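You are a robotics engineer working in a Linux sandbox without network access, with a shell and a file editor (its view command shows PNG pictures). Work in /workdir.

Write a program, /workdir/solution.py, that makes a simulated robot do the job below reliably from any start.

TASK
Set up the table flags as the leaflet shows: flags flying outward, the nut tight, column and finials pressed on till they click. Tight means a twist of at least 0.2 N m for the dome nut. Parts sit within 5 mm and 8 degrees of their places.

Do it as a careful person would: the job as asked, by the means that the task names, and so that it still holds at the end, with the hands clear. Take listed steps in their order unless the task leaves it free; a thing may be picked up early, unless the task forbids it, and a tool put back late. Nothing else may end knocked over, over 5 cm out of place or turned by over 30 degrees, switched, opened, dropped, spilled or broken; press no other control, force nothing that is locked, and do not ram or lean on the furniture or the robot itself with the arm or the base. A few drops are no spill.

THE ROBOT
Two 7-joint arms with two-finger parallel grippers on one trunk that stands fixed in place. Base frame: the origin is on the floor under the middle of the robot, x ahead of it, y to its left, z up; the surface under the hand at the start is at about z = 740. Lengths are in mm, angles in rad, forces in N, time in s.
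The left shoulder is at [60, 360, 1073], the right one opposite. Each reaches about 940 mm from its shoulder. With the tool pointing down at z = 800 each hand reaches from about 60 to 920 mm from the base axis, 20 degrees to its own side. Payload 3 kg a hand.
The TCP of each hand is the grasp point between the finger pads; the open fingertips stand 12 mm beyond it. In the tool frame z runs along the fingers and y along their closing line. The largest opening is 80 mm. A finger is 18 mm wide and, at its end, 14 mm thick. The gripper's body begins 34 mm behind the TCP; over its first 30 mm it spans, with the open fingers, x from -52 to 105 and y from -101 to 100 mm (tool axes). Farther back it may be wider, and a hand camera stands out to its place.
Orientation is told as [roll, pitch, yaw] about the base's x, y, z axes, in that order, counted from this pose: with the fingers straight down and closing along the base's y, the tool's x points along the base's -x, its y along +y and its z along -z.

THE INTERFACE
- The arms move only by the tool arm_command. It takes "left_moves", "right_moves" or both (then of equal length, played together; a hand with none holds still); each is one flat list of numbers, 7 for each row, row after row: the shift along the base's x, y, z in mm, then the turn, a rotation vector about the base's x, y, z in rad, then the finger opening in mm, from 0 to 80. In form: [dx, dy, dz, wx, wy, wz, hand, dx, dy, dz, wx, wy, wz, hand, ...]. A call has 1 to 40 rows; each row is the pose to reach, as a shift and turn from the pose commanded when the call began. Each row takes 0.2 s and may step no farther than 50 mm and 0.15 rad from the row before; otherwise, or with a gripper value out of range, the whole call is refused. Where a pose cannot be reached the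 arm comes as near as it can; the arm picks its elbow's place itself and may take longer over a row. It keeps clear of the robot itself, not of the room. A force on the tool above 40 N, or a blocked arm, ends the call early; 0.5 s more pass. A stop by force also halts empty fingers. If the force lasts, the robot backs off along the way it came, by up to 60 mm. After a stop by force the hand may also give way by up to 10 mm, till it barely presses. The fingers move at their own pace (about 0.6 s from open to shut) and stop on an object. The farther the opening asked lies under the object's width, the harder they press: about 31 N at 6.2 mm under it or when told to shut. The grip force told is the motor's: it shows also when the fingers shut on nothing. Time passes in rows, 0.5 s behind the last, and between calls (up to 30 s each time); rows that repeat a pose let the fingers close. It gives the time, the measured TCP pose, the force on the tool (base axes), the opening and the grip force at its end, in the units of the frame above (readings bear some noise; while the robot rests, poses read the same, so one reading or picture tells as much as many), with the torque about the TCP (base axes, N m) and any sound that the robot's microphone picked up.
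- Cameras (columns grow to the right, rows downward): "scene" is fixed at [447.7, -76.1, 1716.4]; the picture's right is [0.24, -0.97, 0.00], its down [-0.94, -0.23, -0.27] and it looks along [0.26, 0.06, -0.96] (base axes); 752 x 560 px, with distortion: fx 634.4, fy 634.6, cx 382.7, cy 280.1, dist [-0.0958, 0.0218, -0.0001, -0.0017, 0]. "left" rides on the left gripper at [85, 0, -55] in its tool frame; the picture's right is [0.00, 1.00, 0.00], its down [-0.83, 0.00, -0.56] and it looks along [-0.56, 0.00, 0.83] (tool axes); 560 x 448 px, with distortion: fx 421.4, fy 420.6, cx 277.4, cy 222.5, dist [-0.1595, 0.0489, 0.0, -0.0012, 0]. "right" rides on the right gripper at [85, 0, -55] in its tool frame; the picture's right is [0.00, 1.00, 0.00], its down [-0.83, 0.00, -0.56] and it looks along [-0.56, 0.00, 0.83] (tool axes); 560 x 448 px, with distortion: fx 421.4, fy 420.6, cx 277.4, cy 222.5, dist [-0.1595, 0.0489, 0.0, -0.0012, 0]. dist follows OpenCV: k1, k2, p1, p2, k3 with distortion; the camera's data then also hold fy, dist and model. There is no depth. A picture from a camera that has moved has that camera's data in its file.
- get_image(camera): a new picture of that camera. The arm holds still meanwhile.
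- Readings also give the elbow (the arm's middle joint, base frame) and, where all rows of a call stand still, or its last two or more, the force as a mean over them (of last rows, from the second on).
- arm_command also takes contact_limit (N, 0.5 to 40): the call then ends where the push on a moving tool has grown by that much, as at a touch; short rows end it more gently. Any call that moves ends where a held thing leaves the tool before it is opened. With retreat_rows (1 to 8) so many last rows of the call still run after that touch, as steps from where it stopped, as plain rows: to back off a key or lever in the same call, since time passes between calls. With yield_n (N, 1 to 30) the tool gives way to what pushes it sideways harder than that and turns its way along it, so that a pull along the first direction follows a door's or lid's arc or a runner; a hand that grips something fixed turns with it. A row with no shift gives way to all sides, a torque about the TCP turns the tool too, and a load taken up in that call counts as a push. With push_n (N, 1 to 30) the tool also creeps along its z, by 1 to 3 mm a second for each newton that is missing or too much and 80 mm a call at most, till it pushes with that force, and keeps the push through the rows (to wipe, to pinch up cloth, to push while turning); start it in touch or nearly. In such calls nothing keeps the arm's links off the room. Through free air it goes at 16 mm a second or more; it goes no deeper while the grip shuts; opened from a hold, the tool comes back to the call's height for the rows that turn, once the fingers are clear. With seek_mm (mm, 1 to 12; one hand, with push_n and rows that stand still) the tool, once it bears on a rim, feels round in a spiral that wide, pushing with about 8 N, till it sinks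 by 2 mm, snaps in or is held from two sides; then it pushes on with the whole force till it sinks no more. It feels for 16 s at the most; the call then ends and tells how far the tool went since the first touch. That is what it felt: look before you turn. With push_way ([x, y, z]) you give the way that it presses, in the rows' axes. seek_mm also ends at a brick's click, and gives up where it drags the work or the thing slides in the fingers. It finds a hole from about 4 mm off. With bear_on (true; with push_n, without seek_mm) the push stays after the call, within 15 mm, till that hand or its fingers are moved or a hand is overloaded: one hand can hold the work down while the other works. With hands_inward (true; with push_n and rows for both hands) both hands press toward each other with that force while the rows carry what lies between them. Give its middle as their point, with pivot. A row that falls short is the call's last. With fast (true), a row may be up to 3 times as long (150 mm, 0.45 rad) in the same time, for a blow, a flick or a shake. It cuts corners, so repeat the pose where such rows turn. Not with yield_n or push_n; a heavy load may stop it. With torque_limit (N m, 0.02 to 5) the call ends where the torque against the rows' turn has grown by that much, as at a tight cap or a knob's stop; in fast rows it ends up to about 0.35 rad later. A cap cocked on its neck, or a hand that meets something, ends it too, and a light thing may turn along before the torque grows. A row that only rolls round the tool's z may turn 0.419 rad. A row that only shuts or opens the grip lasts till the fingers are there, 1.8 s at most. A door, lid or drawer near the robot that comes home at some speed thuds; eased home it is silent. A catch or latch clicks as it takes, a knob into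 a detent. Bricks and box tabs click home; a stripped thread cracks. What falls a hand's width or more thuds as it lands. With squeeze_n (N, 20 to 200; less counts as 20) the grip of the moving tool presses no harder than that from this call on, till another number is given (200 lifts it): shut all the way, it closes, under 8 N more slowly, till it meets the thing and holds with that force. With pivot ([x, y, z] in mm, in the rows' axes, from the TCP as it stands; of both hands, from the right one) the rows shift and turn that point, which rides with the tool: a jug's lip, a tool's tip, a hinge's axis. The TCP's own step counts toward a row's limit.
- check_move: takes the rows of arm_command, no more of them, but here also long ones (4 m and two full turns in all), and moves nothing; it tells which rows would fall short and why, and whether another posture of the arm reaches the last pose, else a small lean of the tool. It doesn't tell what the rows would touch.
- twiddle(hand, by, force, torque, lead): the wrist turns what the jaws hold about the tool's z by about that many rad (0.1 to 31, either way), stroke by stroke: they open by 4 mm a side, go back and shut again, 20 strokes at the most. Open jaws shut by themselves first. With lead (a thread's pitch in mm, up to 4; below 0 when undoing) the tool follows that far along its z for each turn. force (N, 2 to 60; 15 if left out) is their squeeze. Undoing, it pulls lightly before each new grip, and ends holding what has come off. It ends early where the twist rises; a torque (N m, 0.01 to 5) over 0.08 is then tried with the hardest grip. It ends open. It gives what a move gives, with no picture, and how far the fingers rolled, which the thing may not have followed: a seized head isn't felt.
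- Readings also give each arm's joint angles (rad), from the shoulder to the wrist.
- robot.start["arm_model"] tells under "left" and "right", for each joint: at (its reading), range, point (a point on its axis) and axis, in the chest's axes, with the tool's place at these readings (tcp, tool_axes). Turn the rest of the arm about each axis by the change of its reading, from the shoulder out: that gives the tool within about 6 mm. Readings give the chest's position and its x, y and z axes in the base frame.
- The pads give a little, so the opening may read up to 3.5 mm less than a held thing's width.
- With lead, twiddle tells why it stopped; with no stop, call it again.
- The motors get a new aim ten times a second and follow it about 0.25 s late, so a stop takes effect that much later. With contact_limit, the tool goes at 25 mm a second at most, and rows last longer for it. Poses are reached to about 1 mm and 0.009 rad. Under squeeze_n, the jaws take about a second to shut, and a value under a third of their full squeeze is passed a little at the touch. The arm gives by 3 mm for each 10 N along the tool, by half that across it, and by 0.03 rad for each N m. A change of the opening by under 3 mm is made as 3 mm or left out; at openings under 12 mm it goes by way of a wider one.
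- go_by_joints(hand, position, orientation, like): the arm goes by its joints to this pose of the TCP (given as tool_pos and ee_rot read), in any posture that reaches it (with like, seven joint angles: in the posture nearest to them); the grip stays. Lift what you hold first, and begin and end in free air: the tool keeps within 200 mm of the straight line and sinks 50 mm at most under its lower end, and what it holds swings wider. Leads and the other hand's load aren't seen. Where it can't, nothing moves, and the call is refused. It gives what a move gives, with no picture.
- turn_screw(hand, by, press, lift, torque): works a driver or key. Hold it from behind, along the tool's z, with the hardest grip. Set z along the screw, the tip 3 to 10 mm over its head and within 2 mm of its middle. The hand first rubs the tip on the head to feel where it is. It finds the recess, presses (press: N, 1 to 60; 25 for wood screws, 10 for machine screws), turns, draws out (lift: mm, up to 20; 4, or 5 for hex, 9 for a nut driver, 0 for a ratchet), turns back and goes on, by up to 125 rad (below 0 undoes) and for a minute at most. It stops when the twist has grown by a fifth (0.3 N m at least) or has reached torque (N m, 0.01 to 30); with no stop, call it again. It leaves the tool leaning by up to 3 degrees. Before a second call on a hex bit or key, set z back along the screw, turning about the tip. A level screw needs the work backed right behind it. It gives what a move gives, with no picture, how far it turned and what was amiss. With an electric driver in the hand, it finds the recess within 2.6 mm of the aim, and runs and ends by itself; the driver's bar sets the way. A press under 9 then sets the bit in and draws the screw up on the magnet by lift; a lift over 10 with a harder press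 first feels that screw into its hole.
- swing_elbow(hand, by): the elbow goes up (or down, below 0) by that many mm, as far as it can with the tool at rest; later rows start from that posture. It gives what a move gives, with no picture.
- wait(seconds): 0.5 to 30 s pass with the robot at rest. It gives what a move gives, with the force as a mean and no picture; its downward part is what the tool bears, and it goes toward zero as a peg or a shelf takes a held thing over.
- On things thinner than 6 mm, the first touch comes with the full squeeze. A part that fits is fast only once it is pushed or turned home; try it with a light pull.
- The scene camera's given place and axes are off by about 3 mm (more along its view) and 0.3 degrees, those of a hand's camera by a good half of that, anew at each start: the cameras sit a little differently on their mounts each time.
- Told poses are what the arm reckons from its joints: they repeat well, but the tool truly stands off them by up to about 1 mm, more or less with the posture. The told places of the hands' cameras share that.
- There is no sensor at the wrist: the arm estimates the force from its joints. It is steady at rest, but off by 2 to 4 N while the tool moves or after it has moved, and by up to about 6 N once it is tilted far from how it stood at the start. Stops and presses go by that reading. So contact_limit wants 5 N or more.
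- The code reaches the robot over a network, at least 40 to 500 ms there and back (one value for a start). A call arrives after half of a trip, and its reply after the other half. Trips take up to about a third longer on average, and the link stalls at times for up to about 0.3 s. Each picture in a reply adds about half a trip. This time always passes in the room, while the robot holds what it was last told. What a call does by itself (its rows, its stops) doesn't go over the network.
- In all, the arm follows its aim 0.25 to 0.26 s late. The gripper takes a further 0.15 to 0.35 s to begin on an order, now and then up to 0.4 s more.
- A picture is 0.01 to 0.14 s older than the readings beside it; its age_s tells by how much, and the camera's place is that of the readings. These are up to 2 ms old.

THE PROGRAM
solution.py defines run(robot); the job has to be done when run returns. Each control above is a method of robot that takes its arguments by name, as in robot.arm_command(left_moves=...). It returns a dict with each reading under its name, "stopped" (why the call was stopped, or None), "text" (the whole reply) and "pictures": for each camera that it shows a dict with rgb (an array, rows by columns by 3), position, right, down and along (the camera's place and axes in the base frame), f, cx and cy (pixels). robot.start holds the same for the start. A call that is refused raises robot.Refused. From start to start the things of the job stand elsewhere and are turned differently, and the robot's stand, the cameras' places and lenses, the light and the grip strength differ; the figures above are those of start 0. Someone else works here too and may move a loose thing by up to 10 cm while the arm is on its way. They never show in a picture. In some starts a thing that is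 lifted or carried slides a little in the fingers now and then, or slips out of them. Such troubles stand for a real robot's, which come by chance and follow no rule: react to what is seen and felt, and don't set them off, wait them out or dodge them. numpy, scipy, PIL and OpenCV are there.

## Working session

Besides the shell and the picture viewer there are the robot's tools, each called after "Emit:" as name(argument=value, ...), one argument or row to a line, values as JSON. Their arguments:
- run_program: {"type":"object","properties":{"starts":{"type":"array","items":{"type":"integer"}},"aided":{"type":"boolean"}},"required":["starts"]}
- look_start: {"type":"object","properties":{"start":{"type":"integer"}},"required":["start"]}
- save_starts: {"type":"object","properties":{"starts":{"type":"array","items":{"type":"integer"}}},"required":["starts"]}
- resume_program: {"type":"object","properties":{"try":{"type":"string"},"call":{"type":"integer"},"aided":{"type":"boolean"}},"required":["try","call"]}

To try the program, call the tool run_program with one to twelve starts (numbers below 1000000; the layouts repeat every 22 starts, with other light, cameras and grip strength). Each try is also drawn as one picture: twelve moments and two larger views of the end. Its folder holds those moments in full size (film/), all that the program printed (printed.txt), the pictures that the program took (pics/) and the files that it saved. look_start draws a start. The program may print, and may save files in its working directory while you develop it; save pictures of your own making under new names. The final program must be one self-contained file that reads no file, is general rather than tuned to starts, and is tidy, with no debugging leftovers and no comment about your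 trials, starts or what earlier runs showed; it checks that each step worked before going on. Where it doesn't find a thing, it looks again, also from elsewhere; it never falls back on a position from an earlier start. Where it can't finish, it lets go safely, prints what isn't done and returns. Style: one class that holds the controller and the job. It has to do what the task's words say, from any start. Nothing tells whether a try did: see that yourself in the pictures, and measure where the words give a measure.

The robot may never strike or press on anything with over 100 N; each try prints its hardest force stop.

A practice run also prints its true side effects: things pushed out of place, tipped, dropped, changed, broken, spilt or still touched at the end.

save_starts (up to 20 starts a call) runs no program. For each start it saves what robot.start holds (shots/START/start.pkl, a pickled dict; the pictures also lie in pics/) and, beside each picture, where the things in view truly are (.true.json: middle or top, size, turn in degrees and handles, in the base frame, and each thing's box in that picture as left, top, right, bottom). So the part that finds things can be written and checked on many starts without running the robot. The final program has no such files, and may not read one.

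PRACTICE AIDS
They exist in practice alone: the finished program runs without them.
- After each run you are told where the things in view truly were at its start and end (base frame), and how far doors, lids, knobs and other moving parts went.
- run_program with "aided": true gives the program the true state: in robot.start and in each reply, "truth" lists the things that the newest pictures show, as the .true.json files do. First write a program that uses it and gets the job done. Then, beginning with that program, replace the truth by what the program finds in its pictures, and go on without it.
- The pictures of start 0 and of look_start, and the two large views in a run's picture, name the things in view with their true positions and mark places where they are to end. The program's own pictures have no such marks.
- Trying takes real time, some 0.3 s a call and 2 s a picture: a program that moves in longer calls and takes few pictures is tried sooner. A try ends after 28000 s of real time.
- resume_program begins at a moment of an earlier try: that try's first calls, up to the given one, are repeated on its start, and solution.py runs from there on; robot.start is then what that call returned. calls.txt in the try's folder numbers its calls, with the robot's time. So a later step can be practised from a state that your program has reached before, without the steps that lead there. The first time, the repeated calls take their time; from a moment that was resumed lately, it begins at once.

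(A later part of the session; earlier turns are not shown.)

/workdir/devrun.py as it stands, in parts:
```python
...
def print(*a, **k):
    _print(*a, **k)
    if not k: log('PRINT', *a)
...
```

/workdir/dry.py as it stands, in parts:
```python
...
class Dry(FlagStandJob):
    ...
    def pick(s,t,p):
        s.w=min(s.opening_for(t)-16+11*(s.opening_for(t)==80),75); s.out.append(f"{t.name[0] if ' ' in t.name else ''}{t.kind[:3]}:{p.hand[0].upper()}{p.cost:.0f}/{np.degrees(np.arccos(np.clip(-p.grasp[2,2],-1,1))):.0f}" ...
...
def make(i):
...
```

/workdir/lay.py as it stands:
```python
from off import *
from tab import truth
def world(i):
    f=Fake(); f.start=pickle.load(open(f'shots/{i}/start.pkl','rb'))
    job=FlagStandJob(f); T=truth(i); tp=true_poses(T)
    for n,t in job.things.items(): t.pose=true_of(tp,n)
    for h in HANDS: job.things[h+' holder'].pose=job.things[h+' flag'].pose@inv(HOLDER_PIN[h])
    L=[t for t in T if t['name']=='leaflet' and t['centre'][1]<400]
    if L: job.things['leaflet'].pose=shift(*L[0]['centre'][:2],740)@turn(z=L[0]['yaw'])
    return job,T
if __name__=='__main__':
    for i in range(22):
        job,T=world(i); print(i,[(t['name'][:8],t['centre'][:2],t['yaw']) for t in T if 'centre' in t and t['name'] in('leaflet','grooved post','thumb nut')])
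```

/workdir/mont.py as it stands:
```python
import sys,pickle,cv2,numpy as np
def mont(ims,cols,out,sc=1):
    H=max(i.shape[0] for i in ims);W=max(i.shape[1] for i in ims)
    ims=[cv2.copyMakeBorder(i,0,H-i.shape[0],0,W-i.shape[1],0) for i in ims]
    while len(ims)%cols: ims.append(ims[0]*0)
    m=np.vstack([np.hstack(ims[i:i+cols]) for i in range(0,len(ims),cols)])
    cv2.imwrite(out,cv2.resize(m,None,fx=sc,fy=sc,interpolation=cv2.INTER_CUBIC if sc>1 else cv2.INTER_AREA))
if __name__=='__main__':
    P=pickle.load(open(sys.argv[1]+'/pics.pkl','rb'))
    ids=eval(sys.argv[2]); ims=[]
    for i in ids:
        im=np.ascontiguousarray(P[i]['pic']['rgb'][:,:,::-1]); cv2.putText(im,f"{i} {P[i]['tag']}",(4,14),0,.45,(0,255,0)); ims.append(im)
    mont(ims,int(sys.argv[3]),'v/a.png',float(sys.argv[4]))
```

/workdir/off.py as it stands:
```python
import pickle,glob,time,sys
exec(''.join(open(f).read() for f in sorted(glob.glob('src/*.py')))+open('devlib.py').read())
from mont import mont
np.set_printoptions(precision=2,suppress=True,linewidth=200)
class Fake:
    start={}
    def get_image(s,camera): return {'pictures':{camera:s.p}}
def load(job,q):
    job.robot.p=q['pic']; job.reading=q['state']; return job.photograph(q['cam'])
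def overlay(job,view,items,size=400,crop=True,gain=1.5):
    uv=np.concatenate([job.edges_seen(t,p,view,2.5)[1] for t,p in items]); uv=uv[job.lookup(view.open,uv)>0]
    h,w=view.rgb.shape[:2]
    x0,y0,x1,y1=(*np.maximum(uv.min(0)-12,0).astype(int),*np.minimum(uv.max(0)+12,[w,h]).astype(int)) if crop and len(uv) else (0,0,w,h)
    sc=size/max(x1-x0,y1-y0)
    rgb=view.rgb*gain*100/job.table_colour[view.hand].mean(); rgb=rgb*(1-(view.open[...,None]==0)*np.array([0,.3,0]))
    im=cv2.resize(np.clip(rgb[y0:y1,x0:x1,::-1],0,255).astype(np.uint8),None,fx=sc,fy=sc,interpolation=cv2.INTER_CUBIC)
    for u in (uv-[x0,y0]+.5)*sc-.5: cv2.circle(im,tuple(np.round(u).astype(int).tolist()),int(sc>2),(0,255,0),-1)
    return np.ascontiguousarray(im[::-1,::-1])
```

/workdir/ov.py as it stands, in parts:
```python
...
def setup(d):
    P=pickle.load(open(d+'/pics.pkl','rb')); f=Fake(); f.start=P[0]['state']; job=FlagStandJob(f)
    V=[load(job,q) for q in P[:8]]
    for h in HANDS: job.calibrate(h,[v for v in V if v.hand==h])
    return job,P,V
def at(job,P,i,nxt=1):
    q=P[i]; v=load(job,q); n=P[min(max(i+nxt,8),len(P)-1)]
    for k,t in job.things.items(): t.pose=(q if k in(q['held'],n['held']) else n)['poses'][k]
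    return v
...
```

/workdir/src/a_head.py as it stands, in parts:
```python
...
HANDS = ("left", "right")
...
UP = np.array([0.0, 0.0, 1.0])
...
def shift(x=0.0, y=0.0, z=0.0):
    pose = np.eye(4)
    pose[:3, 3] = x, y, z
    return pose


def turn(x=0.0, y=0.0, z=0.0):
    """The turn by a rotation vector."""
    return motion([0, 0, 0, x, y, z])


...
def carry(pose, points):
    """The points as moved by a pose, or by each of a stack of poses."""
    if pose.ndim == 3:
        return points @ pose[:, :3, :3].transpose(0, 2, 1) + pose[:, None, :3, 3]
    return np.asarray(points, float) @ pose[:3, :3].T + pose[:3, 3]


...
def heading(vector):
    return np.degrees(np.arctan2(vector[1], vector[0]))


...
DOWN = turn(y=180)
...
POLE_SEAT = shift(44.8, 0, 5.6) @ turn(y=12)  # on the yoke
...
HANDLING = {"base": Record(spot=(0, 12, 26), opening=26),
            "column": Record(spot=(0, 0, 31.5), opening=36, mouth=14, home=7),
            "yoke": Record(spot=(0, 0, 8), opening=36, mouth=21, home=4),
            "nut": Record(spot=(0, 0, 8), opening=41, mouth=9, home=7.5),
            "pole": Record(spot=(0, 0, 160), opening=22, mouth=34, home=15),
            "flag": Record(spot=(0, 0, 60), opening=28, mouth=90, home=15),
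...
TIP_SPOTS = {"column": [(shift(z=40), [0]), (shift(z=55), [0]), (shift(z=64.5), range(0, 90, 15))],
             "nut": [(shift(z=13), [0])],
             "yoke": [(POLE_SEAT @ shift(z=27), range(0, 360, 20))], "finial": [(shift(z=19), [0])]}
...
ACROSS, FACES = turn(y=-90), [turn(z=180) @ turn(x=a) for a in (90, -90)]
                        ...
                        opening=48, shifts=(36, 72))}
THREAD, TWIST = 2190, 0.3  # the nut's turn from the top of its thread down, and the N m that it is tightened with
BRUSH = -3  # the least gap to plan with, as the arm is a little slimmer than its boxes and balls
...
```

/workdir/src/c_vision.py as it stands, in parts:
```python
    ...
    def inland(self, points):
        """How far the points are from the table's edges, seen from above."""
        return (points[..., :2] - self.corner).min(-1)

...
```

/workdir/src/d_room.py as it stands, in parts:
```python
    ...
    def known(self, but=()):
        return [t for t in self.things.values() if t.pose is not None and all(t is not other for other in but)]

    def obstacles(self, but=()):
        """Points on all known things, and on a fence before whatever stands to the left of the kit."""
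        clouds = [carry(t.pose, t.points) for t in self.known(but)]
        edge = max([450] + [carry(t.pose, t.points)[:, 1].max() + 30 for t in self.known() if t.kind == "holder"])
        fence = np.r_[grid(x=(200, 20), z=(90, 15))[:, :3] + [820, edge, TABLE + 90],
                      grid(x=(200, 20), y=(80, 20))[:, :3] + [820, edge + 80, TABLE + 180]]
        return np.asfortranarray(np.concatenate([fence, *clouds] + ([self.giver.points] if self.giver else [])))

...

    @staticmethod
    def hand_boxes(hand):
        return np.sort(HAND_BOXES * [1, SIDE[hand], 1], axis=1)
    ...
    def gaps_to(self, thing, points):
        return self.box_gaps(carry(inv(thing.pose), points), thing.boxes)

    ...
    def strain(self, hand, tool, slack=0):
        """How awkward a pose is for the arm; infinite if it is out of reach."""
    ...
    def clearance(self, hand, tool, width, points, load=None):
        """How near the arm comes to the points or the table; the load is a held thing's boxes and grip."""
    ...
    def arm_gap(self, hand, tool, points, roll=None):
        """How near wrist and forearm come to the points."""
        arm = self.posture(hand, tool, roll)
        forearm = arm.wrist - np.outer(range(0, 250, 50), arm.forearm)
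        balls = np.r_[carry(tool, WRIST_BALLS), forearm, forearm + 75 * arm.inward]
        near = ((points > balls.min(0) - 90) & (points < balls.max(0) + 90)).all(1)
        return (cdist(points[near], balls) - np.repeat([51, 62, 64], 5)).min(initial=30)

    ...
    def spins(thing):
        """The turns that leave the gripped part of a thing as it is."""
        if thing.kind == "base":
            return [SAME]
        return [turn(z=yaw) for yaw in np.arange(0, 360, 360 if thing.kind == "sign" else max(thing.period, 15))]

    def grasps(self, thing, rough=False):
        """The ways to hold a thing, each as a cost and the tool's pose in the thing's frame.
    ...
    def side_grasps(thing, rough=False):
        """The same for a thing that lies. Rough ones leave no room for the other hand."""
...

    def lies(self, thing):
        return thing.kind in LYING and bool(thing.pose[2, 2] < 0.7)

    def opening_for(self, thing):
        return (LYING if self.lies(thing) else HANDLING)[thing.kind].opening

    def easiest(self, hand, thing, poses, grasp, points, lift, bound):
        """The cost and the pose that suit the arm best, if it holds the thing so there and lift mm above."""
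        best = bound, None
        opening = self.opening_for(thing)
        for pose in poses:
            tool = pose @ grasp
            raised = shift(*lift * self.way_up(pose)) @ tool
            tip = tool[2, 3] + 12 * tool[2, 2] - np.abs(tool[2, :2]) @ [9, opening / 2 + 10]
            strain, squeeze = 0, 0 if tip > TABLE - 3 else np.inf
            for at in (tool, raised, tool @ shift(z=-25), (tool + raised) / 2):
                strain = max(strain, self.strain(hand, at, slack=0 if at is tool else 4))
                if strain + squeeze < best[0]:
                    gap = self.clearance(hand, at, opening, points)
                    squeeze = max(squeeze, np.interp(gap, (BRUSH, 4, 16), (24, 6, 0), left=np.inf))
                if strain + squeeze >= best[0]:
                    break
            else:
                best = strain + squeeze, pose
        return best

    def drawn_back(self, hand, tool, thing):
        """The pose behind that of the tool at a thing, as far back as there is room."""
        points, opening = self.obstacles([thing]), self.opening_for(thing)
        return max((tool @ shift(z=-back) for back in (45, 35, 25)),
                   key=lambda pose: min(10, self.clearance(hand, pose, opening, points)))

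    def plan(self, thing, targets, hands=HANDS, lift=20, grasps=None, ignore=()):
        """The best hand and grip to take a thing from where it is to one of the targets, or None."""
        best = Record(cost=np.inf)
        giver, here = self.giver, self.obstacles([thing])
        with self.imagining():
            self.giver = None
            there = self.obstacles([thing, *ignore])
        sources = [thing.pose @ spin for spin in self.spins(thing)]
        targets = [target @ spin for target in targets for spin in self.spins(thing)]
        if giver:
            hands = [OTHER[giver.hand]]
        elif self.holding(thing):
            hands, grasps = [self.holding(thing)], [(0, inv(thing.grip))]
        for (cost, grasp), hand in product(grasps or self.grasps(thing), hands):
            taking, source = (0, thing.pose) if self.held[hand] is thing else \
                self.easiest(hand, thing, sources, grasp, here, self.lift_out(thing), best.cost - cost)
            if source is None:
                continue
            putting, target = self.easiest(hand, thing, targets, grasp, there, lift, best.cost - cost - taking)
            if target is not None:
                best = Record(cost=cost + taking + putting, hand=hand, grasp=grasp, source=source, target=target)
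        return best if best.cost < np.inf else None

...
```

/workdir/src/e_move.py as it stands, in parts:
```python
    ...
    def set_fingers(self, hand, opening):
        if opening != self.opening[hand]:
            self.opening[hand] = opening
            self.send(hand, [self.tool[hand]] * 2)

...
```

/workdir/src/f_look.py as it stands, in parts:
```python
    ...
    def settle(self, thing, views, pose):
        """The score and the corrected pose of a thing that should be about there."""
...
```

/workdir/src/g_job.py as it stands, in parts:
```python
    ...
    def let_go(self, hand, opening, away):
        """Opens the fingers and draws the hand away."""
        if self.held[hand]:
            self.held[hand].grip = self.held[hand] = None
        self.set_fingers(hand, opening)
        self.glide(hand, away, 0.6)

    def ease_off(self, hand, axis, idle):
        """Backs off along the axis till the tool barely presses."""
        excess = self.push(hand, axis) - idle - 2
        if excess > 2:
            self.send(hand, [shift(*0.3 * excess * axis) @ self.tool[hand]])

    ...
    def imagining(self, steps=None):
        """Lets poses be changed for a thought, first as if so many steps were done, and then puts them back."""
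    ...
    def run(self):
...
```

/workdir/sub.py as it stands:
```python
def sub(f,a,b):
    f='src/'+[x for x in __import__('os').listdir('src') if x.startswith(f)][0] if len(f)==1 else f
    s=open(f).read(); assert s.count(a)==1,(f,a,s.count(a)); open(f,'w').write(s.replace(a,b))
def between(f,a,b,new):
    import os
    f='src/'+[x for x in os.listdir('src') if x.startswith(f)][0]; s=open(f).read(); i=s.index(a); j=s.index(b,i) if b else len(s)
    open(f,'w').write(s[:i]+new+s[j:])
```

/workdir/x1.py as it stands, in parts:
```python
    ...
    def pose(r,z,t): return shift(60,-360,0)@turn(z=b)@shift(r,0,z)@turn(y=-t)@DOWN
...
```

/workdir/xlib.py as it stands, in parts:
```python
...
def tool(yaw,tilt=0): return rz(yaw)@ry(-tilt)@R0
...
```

```bash
cd /workdir && grep -n "PRINT\|set_aside\|pick\|put_down\|find_again\|choose_site" runs/030_start18/log.txt | cut -c1-150 | head -24; cat ov.py | head -60; cat p2.py
```

```text
31:    [25 p8 t54] choose_site() -> [710.   28.3 740. ]/-120 5.1s
32:[25 p8 t54] set_aside(right finial)
33:[25 p8 t54] pick(right finial, plan(left,26.8,tilt 37))
41:[41 p10 t123] put_down(left, right finial, [570. 300. 740.]/0)
43:PRINT the right finial slipped out of the fingers
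67:    [66 p18 t191] find_again(right finial, [rec,rec]) -> True 22.3s right finial s=0.38 err [-7.2 -1.4  8.3] -0.2
69:[66 p18 t191] pick(base, plan(left,3.0,tilt 10))
72:PRINT the base is not where it was
100:    [100 p27 t298] find_again(right finial, [rec,rec]) -> True 32.5s right finial s=0.64 err [ 0.2  1.1 -0.4] -0.2
102:[112 p29 t359] set_aside(right finial)
103:PRINT no hand can move the right finial
131:    [133 p37 t424] find_again(right finial, [rec,rec]) -> True 34.2s right finial s=0.64 err [-0.1  0.8 -0.4] -0.0
133:[145 p39 t486] set_aside(right finial)
134:PRINT no hand can move the right finial
159:    [167 p47 t556] find_again(right finial, [rec,rec]) -> True 16.8s right finial s=0.38 err [-7.5 -0.4  8.3] 0.4
161:[167 p47 t556] pick(base, plan(left,11.7,tilt 20))
169:[181 p49 t615] put_down(left, base, [710.   28.3 740. ]/-120, 804.00)
176:[186 p50 t623] pick(column, plan(right,3.1,tilt 0))
204:[231 p55 t690] pick(yoke, plan(left,11.4,tilt 0))
229:[255 p60 t741] pick(nut, plan(left,4.4,tilt 0))
302:[333 p66 t910] pick(left pole, plan(left,3.6,tilt 10))
328:[363 p72 t968] pick(right pole, plan(right,1.5,tilt 0))
354:[387 p78 t1013] pick(left flag, plan(left,13.9,tilt 0))
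380:[412 p84 t1062] pick(right flag, plan(right,4.4,tilt 0))
from off import *
# usage: ov.py RUN ids [names] : overlays with the poses as they stood at the next picture
def setup(d):
    P=pickle.load(open(d+'/pics.pkl','rb')); f=Fake(); f.start=P[0]['state']; job=FlagStandJob(f)
    V=[load(job,q) for q in P[:8]]
    for h in HANDS: job.calibrate(h,[v for v in V if v.hand==h])
    return job,P,V
def at(job,P,i,nxt=1):
    q=P[i]; v=load(job,q); n=P[min(max(i+nxt,8),len(P)-1)]
    for k,t in job.things.items(): t.pose=(q if k in(q['held'],n['held']) else n)['poses'][k]
    return v
if __name__=='__main__':
    d=glob.glob('runs/'+sys.argv[1]+'*')[-1]; job,P,V=setup(d); ims=[]
    for x in eval(sys.argv[2]):
        i,names=(x,None) if isinstance(x,int) else (x[0],x[1:])
        v=at(job,P,i); im=overlay(job,v,[(t,t.pose) for t in job.known() if not names or t.name in names],int(sys.argv[4]),bool(names),1.3)
        cv2.putText(im,f"{i} {P[i]['tag']}",(4,14),0,.5,(0,255,255)); ims.append(im)
    mont(ims,int(sys.argv[3]),'v/a.png')
from ov import *
# p2.py RUN name ids cols size: crops about the true place of a thing
d=glob.glob('runs/'+sys.argv[1]+'*')[-1]; job,P,V=setup(d); ims=[]; S=int(sys.argv[5]); R=float(sys.argv[6]) if len(sys.argv)>6 else 35
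for i in eval(sys.argv[3]):
    v=load(job,P[i]); T=[t for t in P[i]['truth'] if sys.argv[2] in t['name']]
    if not T: continue
    c=np.array(T[0]['centre']); u=job.project(v,c[None])[0]; r=R*420/norm(c-v.pose[:3,3])
    if not ims or i==eval(sys.argv[3])[-1]: print({k:x for k,x in T[0].items() if k!='box'})
    im=cv2.warpAffine(np.clip(v.rgb[...,::-1]*130/job.table_colour[v.hand].mean(),0,255).astype(np.uint8),np.array([[S/2/r,0,S/2-u[0]*S/2/r],[0,S/2/r,S/2-u[1]*S/2/r]]),(S,S),flags=cv2.INTER_CUBIC)[::-1,::-1].copy()
    cv2.putText(im,str(i),(4,14),0,.5,(0,255,255)); ims.append(im)
mont(ims,int(sys.argv[4]),'v/a.png')
```

View /workdir/runs/030_start18/film.png

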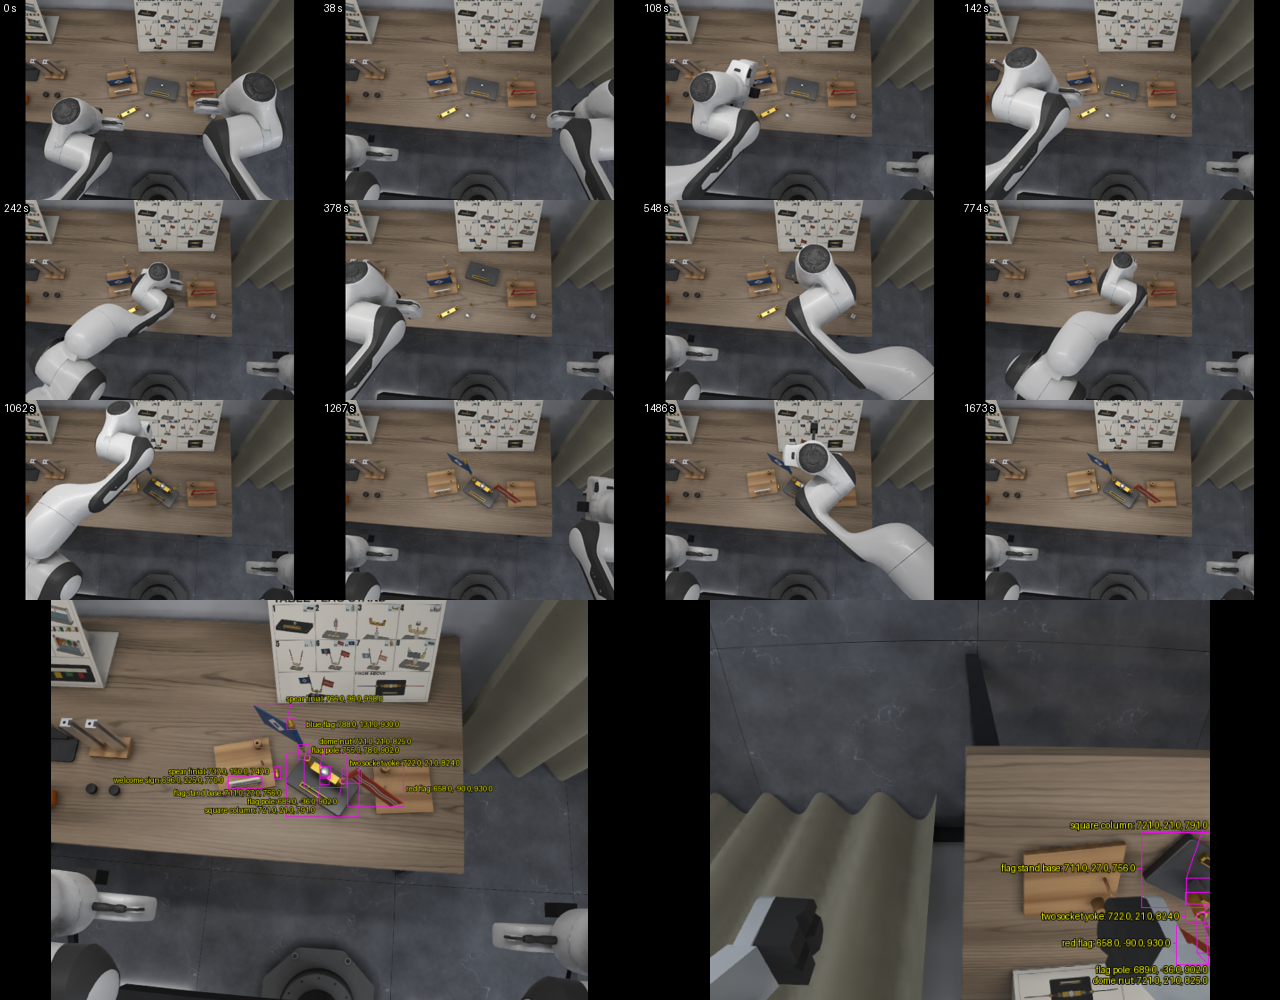

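```bash
cd /workdir && export OMP_NUM_THREADS=1 OPENBLAS_NUM_THREADS=1 && cat dry.py && cat off.py | head -50 && python3 ov.py 030_start118 "[18,19]" 2 560; for s in 126 117 123 14; do grep -h "PRINT\| pick\|put_down\|find_again\|hold_out" runs/030_start$s/log.txt | cut -c1-130 | grep -B2 -A7 "slipped" | head -24; echo; done
```

```text
from lay import *
import traceback
from multiprocessing import Pool
LEAF={1:(1009,-45,-84),2:(1085,-171,-79),4:(1050,98,-96),5:(1045,-53,-83),6:(998,48,-93)}
for d in glob.glob('runs/*/leaf.txt'): LEAF[int(d.split('start')[1].split('/')[0])%22]=eval(open(d).read())
CORNER=eval(open('corners.txt').read())
class Dry(FlagStandJob):
    def track(s,hand,q,T,n=2):
        for _ in range(n):
            P,J=s.linkage(hand,q); q=q+np.linalg.pinv(J)@np.r_[(T-P)[:3,3],rotation_vector(T@inv(P))]
        R=np.array(s.robot.start['arm_model'][hand]['range']); s.lim|={int(i)+1 for i in np.flatnonzero((q<R[:,0])|(q>R[:,1]))}
        return q
    def by_joints(s,hand,position,orientation,like):
        s.na+=1; q0=np.array(s.reading[hand+'_joint angles']); q=s.track(hand,np.array(like),s.tool[hand],3); s.reading[hand+'_joint angles']=q.tolist()
        s.dev=max(s.dev,norm((s.linkage(hand,(q+q0)/2)[0]-s.tool[hand])[:3,3]))
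    def note(s,r): pass
    def send(s,hand,poses,**o):
        q=np.array(s.reading[hand+'_joint angles']); pts=s.obstacles(s.held.values())
        for T in poses:
            q=s.track(hand,q,T)
            if not(s.giver and s.giver.hand==hand): s.gap=min(s.gap,s.arm_gap(hand,T,pts,np.degrees(q[6])))
        s.reading[hand+'_joint angles']=q.tolist()
        s.set_tool(hand,poses[-1]); s.reading=dict(s.reading); s.heard='snap'; s.reading[hand+'_width']=s.opening[hand] or s.w; s.reading['stopped']=None; return False
    def photograph(s,h): return None
    def refresh(s,*a,**k): return True
    def refit_grip(s,*a): return False
    def survey(s): s.table_colour=dict(left=1,right=1); s.sweep()
    def screw_on(s,*a): s.tight=True
    def locate(s,*a): return True
    def pick(s,t,p):
        s.w=min(s.opening_for(t)-16+11*(s.opening_for(t)==80),75); s.out.append(f"{t.name[0] if ' ' in t.name else ''}{t.kind[:3]}:{p.hand[0].upper()}{p.cost:.0f}/{np.degrees(np.arccos(np.clip(-p.grasp[2,2],-1,1))):.0f}"); s.out[-1]+=(f'g{s.clearance(p.hand,p.source@p.grasp,s.opening_for(t),s.giver.points):.1f}@{p.grasp[:3,3].round()}' if s.giver else ''); super().pick(t,p)
    def put_down(s,h,t,p,*a): s.out[-1]+=f">{p[0,3]:.0f},{p[1,3]:.0f}"+(f",{heading(p[:,0]):.0f}" if t.kind=='base' else ''); super().put_down(h,t,p,*a)
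def make(i):
    job,T=world(i%22); job.__class__=Dry; job.out=[]; job.lim=set(); job.na=job.dev=0; job.gap=30; job.robot.go_by_joints=job.by_joints; job.robot.Refused=KeyError; L=job.things['leaflet']; b=job.things['base'].pose
    for t in job.things.values():
        if t.kind in('flag','pole','sign'): t.pose=job.storage(t)
    if i%22 in LEAF: x,y,a=LEAF[i%22]; L.pose=shift(x,y,740)@turn(z=a)
    else:
        L.pose=shift(b[0,3]+240,b[1,3],740)@turn(z=-90)
        while job.least_gap(L.boxes,L.pose,np.concatenate([carry(t.pose,t.points) for t in job.known([L])]))<20: L.pose=shift(5)@L.pose
    job.corner=np.array(CORNER.get(i%22,(501.,-300)))
    return job
def one(i):
    job=make(i); t0=time.process_time()
    if any(t.pose is None for t in job.things.values()): return f'{i} missing {[t.name for t in job.things.values() if t.pose is None]}'
    import off; off.print=lambda *a:job.out.append('!!'+' '.join(map(str,a)))
    try: job.run()
    except Exception as e: job.out.append('FAIL '+(repr(e) if isinstance(e,Mishap) else " ".join(traceback.format_exc().split())[-170:]))
    return f"{i} {time.process_time()-t0:.0f}s gap{job.gap:.0f} al{job.na}/{job.dev:.1f} {job.lim or ''} "+(' '.join(x for x in job.out if '>' in x or '!' in x or 'FAIL' in x or 'g' in x[5:] or int(x.split(':')[1][1:].split('/')[0])>13)).replace('!!The table flags are set up.','OK')[:330]
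if __name__=='__main__':
    for r in Pool(2).imap(one,eval(sys.argv[1])): print(r,flush=True)
import pickle,glob,time,sys
exec(''.join(open(f).read() for f in sorted(glob.glob('src/*.py')))+open('devlib.py').read())
from mont import mont
np.set_printoptions(precision=2,suppress=True,linewidth=200)
class Fake:
    start={}
    def get_image(s,camera): return {'pictures':{camera:s.p}}
def load(job,q):
    job.robot.p=q['pic']; job.reading=q['state']; return job.photograph(q['cam'])
def overlay(job,view,items,size=400,crop=True,gain=1.5):
    uv=np.concatenate([job.edges_seen(t,p,view,2.5)[1] for t,p in items]); uv=uv[job.lookup(view.open,uv)>0]
    h,w=view.rgb.shape[:2]
    x0,y0,x1,y1=(*np.maximum(uv.min(0)-12,0).astype(int),*np.minimum(uv.max(0)+12,[w,h]).astype(int)) if crop and len(uv) else (0,0,w,h)
    sc=size/max(x1-x0,y1-y0)
    rgb=view.rgb*gain*100/job.table_colour[view.hand].mean(); rgb=rgb*(1-(view.open[...,None]==0)*np.array([0,.3,0]))
    im=cv2.resize(np.clip(rgb[y0:y1,x0:x1,::-1],0,255).astype(np.uint8),None,fx=sc,fy=sc,interpolation=cv2.INTER_CUBIC)
    for u in (uv-[x0,y0]+.5)*sc-.5: cv2.circle(im,tuple(np.round(u).astype(int).tolist()),int(sc>2),(0,255,0),-1)
    return np.ascontiguousarray(im[::-1,::-1])
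[38 p10 t116] put_down(left, base, [690.    6.3 740. ]/-90, 804.00)
[43 p11 t128] pick(column, plan(left,0.8,tilt 0))
PRINT the column slipped out of the fingers
    [83 p22 t220] find_again(column, [rec,rec]) -> True 63.1s column s=0.79 err [ 1.6 -0.2 -0.3] 0.9
[88 p24 t269] hold_out(column)
[88 p24 t269] pick(column, plan(left,21.0,tilt 110))
[101 p26 t330] put_down(left, column, [570.  -48.  749.8]/45)
[107 p27 t346] hold_out(column)
[107 p27 t346] pick(column, plan(right,0.6,tilt 90))
PRINT the column is not where it was

[81 p20 t227] pick(nut, plan(left,11.4,tilt 12))
[97 p22 t289] put_down(left, nut, [ 600. -135.  740.]/-45)
PRINT the nut slipped out of the fingers
    [125 p30 t358] find_again(nut, [rec,rec]) -> True 11.9s nut s=0.52 err [-0.6  2.  -0. ] 0.1
[125 p30 t358] pick(base, plan(left,4.3,tilt 0))
[138 p32 t417] put_down(left, base, [710.   13.3 740. ]/-90, 804.00)
[143 p33 t426] pick(column, plan(left,1.9,tilt 0))
[175 p38 t480] pick(yoke, plan(left,5.7,tilt 0))
[198 p43 t522] pick(nut, plan(left,4.8,tilt 0))
[278 p49 t694] pick(left pole, plan(left,1.0,tilt 0))

[97 p19 t239] pick(yoke, plan(left,5.4,tilt 0))
[119 p24 t280] pick(nut, plan(left,3.7,tilt 0))
PRINT the nut slipped out of the fingers
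    [153 p34 t356] find_again(nut, [rec,rec]) -> True 15.8s nut s=0.44 err [-0.7 -1.4 -0. ] 0.2
    [153 p34 t356] find_again(right pole, [rec,rec]) -> True 20.4s right pole s=0.39 err [-1.7 -0.9 -0.1] 0.1
[153 p34 t356] pick(nut, plan(left,3.8,tilt 0))
[239 p40 t570] pick(left pole, plan(left,2.7,tilt 0))
[265 p46 t624] pick(right pole, plan(right,5.2,tilt 10))
[290 p52 t672] pick(left flag, plan(left,5.5,tilt 0))
[314 p58 t723] pick(right flag, plan(right,8.0,tilt 10))

[25 p8 t54] pick(column, plan(left,29.3,tilt 35))
PRINT the column slipped out of the fingers
    [65 p18 t184] find_again(column, [rec,rec]) -> True 22.9s column s=0.52 err [ 0.8  0.  -0. ] 0.6
[65 p18 t184] pick(column, plan(left,28.7,tilt 35))
[81 p20 t251] put_down(left, column, [615. 165. 740.]/-90)
[89 p21 t279] pick(right finial, plan(left,14.4,tilt 18))
[100 p23 t314] put_down(left, right finial, [615. 240. 740.]/30)
[108 p24 t343] pick(base, plan(right,4.9,tilt 0))
[120 p26 t365] put_down(right, base, [710.  -28.2 740. ]/-90, 804.00)
--
[277 p43 t651] pick(left pole, plan(left,4.4,tilt 10))
[302 p49 t700] pick(right pole, plan(right,2.9,tilt 0))
PRINT the right pole slipped out of the fingers
    [339 p59 t779] find_again(right pole, [rec,rec]) -> True 26.2s right pole s=0.68 err [ 0.6 -0.1 -0. ] 0.4
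[339 p59 t779] pick(right pole, plan(right,3.4,tilt 10))
[362 p65 t851] pick(left flag, plan(left,5.3,tilt 0))
[386 p71 t900] pick(right flag, plan(right,5.0,tilt 0))
[413 p77 t952] pick(left finial, plan(left,10.4,tilt 0))
[444 p82 t1005] pick(right finial, plan(right,11.8,tilt 20))
[473 p87 t1058] pick(sign, plan(left,1.8,tilt 0))
```

View /workdir/v/a.png

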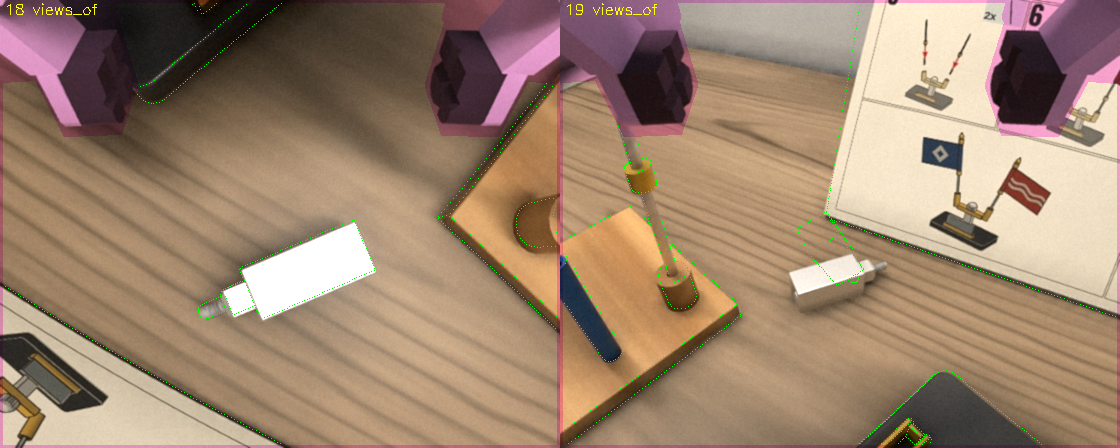

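```bash
cd /workdir && export OMP_NUM_THREADS=1 OPENBLAS_NUM_THREADS=1 && grep -h "find_again" runs/030_start118/log.txt | cut -c1-130; cat > q1.py <<'E'
from ov import *
d='runs/030_start118'; job,P,V=setup(d); v=at(job,P,18,0); job.corner=np.array([501.,-300]); job.site=shift(690,-12,740)@turn(z=-105)
t=job.things['column']; print(t.pose); pts=job.obstacles([t]); W=[load(job,P[i]) for i in (18,19)]
print(job.settle(t,W,t.pose)[0])
n=0
for h in HANDS:
  R=[]
  for c,g in job.side_grasps(t,True):
    for s in job.spins(t):
        T=t.pose@s@g
        if T[2,2]<-0.5 and job.strain(h,T)<np.inf: R.append((round(job.clearance(h,T,36,pts)),round(job.strain(h,T)),round(job.arm_gap(h,T,pts)),T[:3,3].round(),T[:3,2].round(2)))
  print(h,len(R),*sorted(R,key=first)[-4:],sep='\n')
E
python3 q1.py
```

```text
    [66 p18 t178] find_again(column, [rec,rec]) -> True 72.0s column s=0.44 err [-3.3 -0.1 20.2] -0.1
    [102 p28 t331] find_again(column, [rec,rec]) -> True 45.3s column s=0.75 err [ 0.2 -0.6 -1.3] -0.2
[[  0.6    0.     0.8  842.4 ]
 [  0.8   -0.    -0.6  111.45]
 [ -0.     1.    -0.   749.8 ]
 [  0.     0.     0.     1.  ]]
0.6057539225690795
left
8
(-33, 4, -33, array([857., 101., 758.]), array([ 0.4 , -0.3 , -0.87]))
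(-33, 3, -33, array([845., 110., 758.]), array([ 0.4 , -0.3 , -0.87]))
(-27, 7, -27, array([858., 100., 757.]), array([ 0.27, -0.2 , -0.94]))
(-20, 7, -20, array([838., 115., 756.]), array([ 0.14, -0.1 , -0.98]))
right
0
```

```bash
cd /workdir && export OMP_NUM_THREADS=1 OPENBLAS_NUM_THREADS=1 MALLOC_TRIM_THRESHOLD_=1000000000 MALLOC_MMAP_THRESHOLD_=1000000000 && rm -rf src_bak4 && cp -r src src_bak4 && grep -n "opening_for\|LYING\|drawn_back" src/*.py | cut -c1-170 && cat > dry3.py <<'E'
from dry import *
import off
# can a fallen part be got at? realistic places: near the start of its way, often rolled up to something
FLAT=dict(column=(90,0),yoke=(93,0),nut=(90,0),finial=(91,0),pole=(92,0),flag=(90,-2.3),sign=(90,0))
def trial(job,t,goal,rng):
    old=t.pose; r=FLAT[t.kind] if t.kind!='nut' or rng.random()<.5 else (0,0); rest=turn(x=r[0]*rng.choice([1,-1]))@turn(z=r[1]); rest=shift(*-carry(rest,t.middle)[:2],740-carry(rest,t.points)[:,2].min())@rest
    pts=job.obstacles([t]); sub=t.points[::3]
    def gap(p): q=carry(p,sub); return min(job.gaps_to(o,q).min() for o in job.known([t]))
    for k in range(999):
        xy=old[:2,3]+rng.random()**2*(goal-old)[:2,3]+rng.normal(size=2)*35; p=shift(*xy)@turn(z=rng.uniform(0,360))@rest
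        if job.inland(xy)<10: continue
        ok=False
        for z in (0,12.5,18.5):
            if gap(shift(z=z)@p)>.3 and (z==0 or min(job.gaps_to(o,np.array([[*xy,740+z-1.5]]))[0] for o in job.known([t]) if o.kind in('base','holder'))<0): ok=True; p=shift(z=z)@p; break
        if ok: break
    if t.period==1 and r[0] and z==0:
        d=np.cross(p[:3,2],UP)*rng.choice([1,-1])
        for k in range(int(rng.random()*100)):
            if gap(shift(*d)@p)<.3 or job.inland(p[:3,3]+d)<15 or p[0,3]>930: break
            p=shift(*d)@p
    if t.period==1: p=p@turn(z=heading(p[2]))
    g=gap(p)
    with job.imagining():
        t.pose=p; t0=time.process_time()
        pl=job.plan(t,[p],grasps=(job.side_grasps if job.lies(t) else job.grasps)(t,True),lift=12)
        return t.kind,bool(pl),f"{t.name} {carry(p,t.middle).round()} ax{p[:3,2].round(1)} gap{g:.0f} {time.process_time()-t0:.0f}s",time.process_time()-t0,{n:x.pose for n,x in job.things.items()},t.name
def one3(i):
    job=make(i); rng=np.random.default_rng(i); off.print=lambda *a:0; R=[]
    try: S=pickle.load(open(f'v/st{i}.pkl','rb'))
    except OSError:
        S=[]; pick=job.pick
        def spy(t,p):
            if t.kind!='base': S.append((t.name,p.target,{n:x.pose for n,x in job.things.items()}))
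            pick(t,p)
        job.pick=spy; job.run(); pickle.dump(S,open(f'v/st{i}.pkl','wb')); job=make(i)
    for n,goal,poses in S:
        for k,p in poses.items(): job.things[k].pose=p
        t=job.things[n]
        if not KINDS or t.kind in KINDS: R+=[(i,*trial(job,t,goal,rng)) for k in range(3 if t.kind in TIP_SPOTS else 1)]
    return R
KINDS=sys.argv[2:]
if __name__=='__main__':
    A=sum(Pool(2).map(one3,eval(sys.argv[1]),1),[]); pickle.dump([a for a in A if not a[2]],open('v/fails.pkl','wb'))
    for k in FLAT:
        B=[a for a in A if a[1]==k]
        if B: print(k,sum(a[2] for a in B),'/',len(B),f'{max(a[4] for a in B):.0f}s')
        for a in [a for a in B if not a[2]][:4]: print('   ',a[0],a[3][:260])
E
time python3 dry3.py "range(22)"
```

```text
src/a_head.py:157:LYING = {"column": Record(spots=[shift(z=9) @ ACROSS], reach=7, opening=36, shifts=(-12, 15, 38)),
src/d_room.py:242:        lying, result = LYING[thing.kind], []
src/d_room.py:253:        return thing.kind in LYING and bool(thing.pose[2, 2] < 0.7)
src/d_room.py:255:    def opening_for(self, thing):
src/d_room.py:256:        return (LYING if self.lies(thing) else HANDLING)[thing.kind].opening
src/d_room.py:261:        opening = self.opening_for(thing)
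src/d_room.py:278:    def drawn_back(self, hand, tool, thing):
src/d_room.py:280:        points, opening = self.obstacles([thing]), self.opening_for(thing)
src/g_job.py:6:        hand, opening = plan.hand, self.opening_for(thing)
src/g_job.py:10:        above = self.drawn_back(hand, thing.pose @ plan.grasp, thing)
src/g_job.py:42:                self.set_fingers(giver.hand, LYING[thing.kind].opening)
src/g_job.py:49:            self.let_go(hand, self.opening_for(thing), self.drawn_back(hand, start, thing))
src/g_job.py:71:        self.let_go(hand, self.opening_for(thing), self.drawn_back(hand, self.tool[hand], thing))
src/g_job.py:153:                    self.giver = self.as_giver(plan.hand, plan.offer, LYING[thing.kind].opening - 8)
column 69 / 78 0s
    4 column [675. 216. 750.] ax[ 0.6 -0.8  0. ] gap9 0s
    5 column [833.  83. 750.] ax[-0.3  1.   0. ] gap6 0s
    8 column [878. 161. 750.] ax[ 1.  -0.2  0. ] gap22 0s
    11 column [595. 179. 750.] ax[ 0.4 -0.9  0. ] gap14 0s
yoke 75 / 78 0s
    3 yoke [911. 266. 750.] ax[-0.6  0.8 -0.1] gap4 0s
    3 yoke [869. 269. 750.] ax[-0.5  0.9 -0.1] gap45 0s
    9 yoke [ 712. -200.  762.] ax[ 0.5 -0.8 -0.1] gap1 0s
nut 73 / 78 2s
    11 nut [723.  29. 772.] ax[-0.3  1.   0. ] gap0 0s
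    12 nut [ 841. -167.  753.] ax[-1.   0.1  0. ] gap25 0s
    12 nut [ 704. -205.  753.] ax[0.7 0.7 0. ] gap2 0s
    15 nut [ 685. -137.  772.] ax[-0.7  0.7  0. ] gap0 0s
finial 108 / 156 0s
    0 left finial [669. -13. 765.] ax[-0.2 -1.  -0. ] gap1 0s
    0 right finial [ 657. -165.  747.] ax[-0.5  0.9 -0. ] gap1 0s
    1 left finial [726.  27. 765.] ax[ 0.8 -0.6 -0. ] gap1 0s
    1 right finial [645. -12. 747.] ax[-0.6  0.8 -0. ] gap1 0s
pole 42 / 44 1s
    3 right pole [803. -43. 759.] ax[ 0.6  0.8 -0. ] gap1 0s
    16 left pole [868. 247. 747.] ax[ 0.5 -0.9 -0. ] gap2 0s
flag 32 / 44 0s
    0 left flag [739.  10. 762.] ax[-0. -1.  0.] gap0 0s
    2 right flag [ 692. -168.  762.] ax[0.7 0.7 0. ] gap3 0s
    3 left flag [823. 222. 748.] ax[ 0.1 -1.   0. ] gap3 0s
    3 right flag [749.  21. 766.] ax[ 0.8 -0.6  0. ] gap0 0s
sign 15 / 22 0s
    3 sign [736. 406. 756.] ax[-0.1  1.   0. ] gap1 0s
    6 sign [690. 155. 743.] ax[-0.6  0.8  0. ] gap2 0s
    12 sign [670.  68. 743.] ax[1.  0.2 0. ] gap9 0s
    14 sign [729.  44. 762.] ax[0.9 0.3 0. ] gap0 0s
real	6m29.367s
user	11m36.685s
sys	0m0.215s
```

```bash
cd /workdir && export OMP_NUM_THREADS=1 OPENBLAS_NUM_THREADS=1 MALLOC_TRIM_THRESHOLD_=1000000000 MALLOC_MMAP_THRESHOLD_=1000000000 && python3 - <<'E'
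from sub import *
between('d', '''    @staticmethod
    def side_grasps(''', '''    def lies(self''', '''    def side_grasps(self, thing, rough=False):
        """The same for a thing that lies. Rough ones leave no room for the other hand, and may take it askew."""
        lying, result = LYING[thing.kind], []
        spots = [(0, spot) for spot in lying.spots]
        if rough:
            spots = []
            for spot, yaw in product(lying.spots, (0, 180)):
                middle = carry(inv(spot), thing.middle)[0]
                spots += [(5 * abs(x - middle) / thing.radius, spot @ shift(x) @ turn(z=yaw)) for x in (0, *lying.shifts)]
                spots += [(5 + abs(skew) % 90 / 6 + abs(aside) / 2, spot @ shift(middle) @ turn(z=yaw + skew) @ shift(aside))
                          for skew in lying.skews for aside in ((0, -6, 6) if skew == 90 else [0])]
        for (cost, spot), tilt in product(spots, range(-50, 51, 10) if rough else range(-20, 21, 5)):
            corner = 9.5 * np.sin(np.radians(tilt))
            grasp = spot @ shift(-corner * rough, 0, abs(corner) - lying.reach) @ turn(y=tilt) @ shift(z=12) @ DOWN
            if rough or abs(corner) < 0.45 * lying.reach or abs(tilt) <= 10:
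                result.append((cost + (1.5 if rough else 3) * abs(corner), grasp))
        return sorted(result, key=first)

''')
between('d', '''    def opening_for(''', '''    def easiest(''', '''    def opening_for(self, thing, grasp):
        if not self.lies(thing):
            return HANDLING[thing.kind].opening
        points = np.abs(carry(inv(grasp), thing.points))
        return min(round(2 * points[(points[:, 0] < 11) & (points[:, 1] < 41), 1].max(initial=0)) + 13, 80)

''')
sub('d', "        opening = self.opening_for(thing)\n", "        opening = self.opening_for(thing, grasp)\n")
sub('d', '''    def drawn_back(self, hand, tool, thing):''', '''    def drawn_back(self, hand, tool, thing, opening):''')
sub('d', "points, opening = self.obstacles([thing]), self.opening_for(thing)", "points = self.obstacles([thing])")
sub('d', '''        for (cost, grasp), hand in product(grasps or self.grasps(thing), hands):
''', '''        for (cost, grasp), hand in product(grasps or self.grasps(thing), hands):
            if cost >= best.cost:
                break
''')
sub('g', "plan.hand, self.opening_for(thing)", "plan.hand, self.opening_for(thing, plan.grasp)")
sub('g', "self.drawn_back(hand, thing.pose @ plan.grasp, thing)", "self.drawn_back(hand, thing.pose @ plan.grasp, thing, opening)")
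sub('g', "self.set_fingers(giver.hand, LYING[thing.kind].opening)", "self.set_fingers(giver.hand, min(self.reading[giver.hand + \"_width\"] + 15, 80))")
sub('g', "            self.let_go(hand, self.opening_for(thing), self.drawn_back(hand, start, thing))\n", "            self.leave(hand, thing)\n")
sub('g', "        self.let_go(hand, self.opening_for(thing), self.drawn_back(hand, self.tool[hand], thing))\n", "        self.leave(hand, thing)\n")
sub('g', '''    def ease_off(''', '''    def leave(self, hand, thing):
        """Lets go of a thing that rests, and draws the hand straight back."""
        opening = self.opening_for(thing, inv(thing.grip))
        self.let_go(hand, opening, self.drawn_back(hand, self.tool[hand], thing, opening))

    def ease_off(''')
sub('g', "LYING[thing.kind].opening - 8)", "self.opening_for(thing, plan.grasp) - 7)")
between('a', 'LYING = {', 'THREAD, TWIST', '''SKEWS = (-45, -25, 25, 45)
LYING = {"column": Record(spots=[shift(z=9) @ ACROSS], reach=7, shifts=(-12, 15, 38), skews=(*SKEWS, 90)),
         "yoke": Record(spots=[POLE_SEAT @ shift(z=18) @ turn(z=a) @ ACROSS for a in (90, -90)], reach=6.5, shifts=[16],
                        skews=[90]),
         "nut": Record(spots=[shift(z=-4) @ ACROSS], reach=8, shifts=(10, 20), skews=(-25, 25, 90)),
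         "pole": Record(spots=[shift(z=94) @ ACROSS], reach=5.3, shifts=(-75, -50, -25, 25, 50, 75), skews=SKEWS),
         "flag": Record(spots=[shift(70, 0, 37.5) @ face for face in FACES], reach=3, shifts=(-25, 35, 70), skews=()),
         "finial": Record(spots=[shift(z=-4) @ ACROSS], reach=5.5, shifts=(12, 24), skews=(*SKEWS, 90)),
         "sign": Record(spots=[turn(z=a) @ shift(36, 0, 18) @ face for a in (0, 180) for face in FACES], reach=2.7,
                        shifts=(36, 72), skews=SKEWS)}
''')
sub('dry.py', "s.w=min(s.opening_for(t)-16+11*(s.opening_for(t)==80),75)", "o=s.opening_for(t,p.grasp); s.w=min(o-13+8*(o==80),75)")
sub('dry.py', "s.opening_for(t),s.giver", "o,s.giver")
E
time python3 dry3.py "range(22)"; python3 - <<'E'
from dry import *
job=make(0)
for n in ('column','yoke','nut','left pole','left flag','left finial','sign'):
    t=job.things[n]; t.pose=turn(x=90); print(n,sorted({job.opening_for(t,g) for c,g in job.side_grasps(t)}),sorted({job.opening_for(t,g) for c,g in job.side_grasps(t,True)}),len(job.side_grasps(t,True)))
E
```

```text
column 75 / 78 1s
    5 column [833.  83. 750.] ax[-0.3  1.   0. ] gap6 0s
    8 column [878. 161. 750.] ax[ 1.  -0.2  0. ] gap22 0s
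    14 column [889.  30. 750.] ax[-0.8  0.6  0. ] gap34 0s
yoke 78 / 78 0s
nut 75 / 78 2s
    12 nut [784. -98. 753.] ax[0.2 1.  0. ] gap2 1s
    15 nut [ 685. -137.  772.] ax[-0.7  0.7  0. ] gap0 1s
    21 nut [871.   5. 753.] ax[-0.1  1.   0. ] gap84 0s
finial 137 / 156 2s
    1 left finial [726.  27. 765.] ax[ 0.8 -0.6 -0. ] gap1 1s
    4 left finial [744. 212. 747.] ax[-0.9  0.5 -0. ] gap1 1s
    5 left finial [918. 107. 747.] ax[ 0.4  0.9 -0. ] gap2 1s
    6 left finial [748. 117. 747.] ax[ 1.   0.1 -0. ] gap0 1s
pole 43 / 44 2s
    16 left pole [868. 247. 747.] ax[ 0.5 -0.9 -0. ] gap2 1s
flag 36 / 44 0s
    0 left flag [739.  10. 762.] ax[-0. -1.  0.] gap0 0s
    3 left flag [823. 222. 748.] ax[ 0.1 -1.   0. ] gap3 0s
    5 left flag [722.   6. 762.] ax[0.5 0.9 0. ] gap3 0s
    5 right flag [ 754. -114.  760.] ax[-0.7 -0.7  0. ] gap1 0s
sign 19 / 22 0s
    14 sign [729.  44. 762.] ax[0.9 0.3 0. ] gap0 0s
    20 sign [667.  69. 743.] ax[-0.7 -0.7  0. ] gap5 0s
    21 sign [692. 107. 762.] ax[ 0.2 -1.   0. ] gap0 0s
column [33] [33, 45, 49, 54, 58, 59, 66, 74, 79] 242
yoke [30, 41] [30, 52, 63, 71, 80] 220
nut [39] [33, 39, 45] 176
left pole [26] [19, 24, 26, 30, 32, 35, 36, 39, 40, 51, 53, 62, 65, 67] 242
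left flag [80] [80] 176
left finial [26] [26, 34, 35, 37, 38, 44, 45] 220
sign [49] [49, 60, 65, 70, 75, 79, 80] 616
real	1m36.106s
user	3m1.946s
sys	0m0.140s
```

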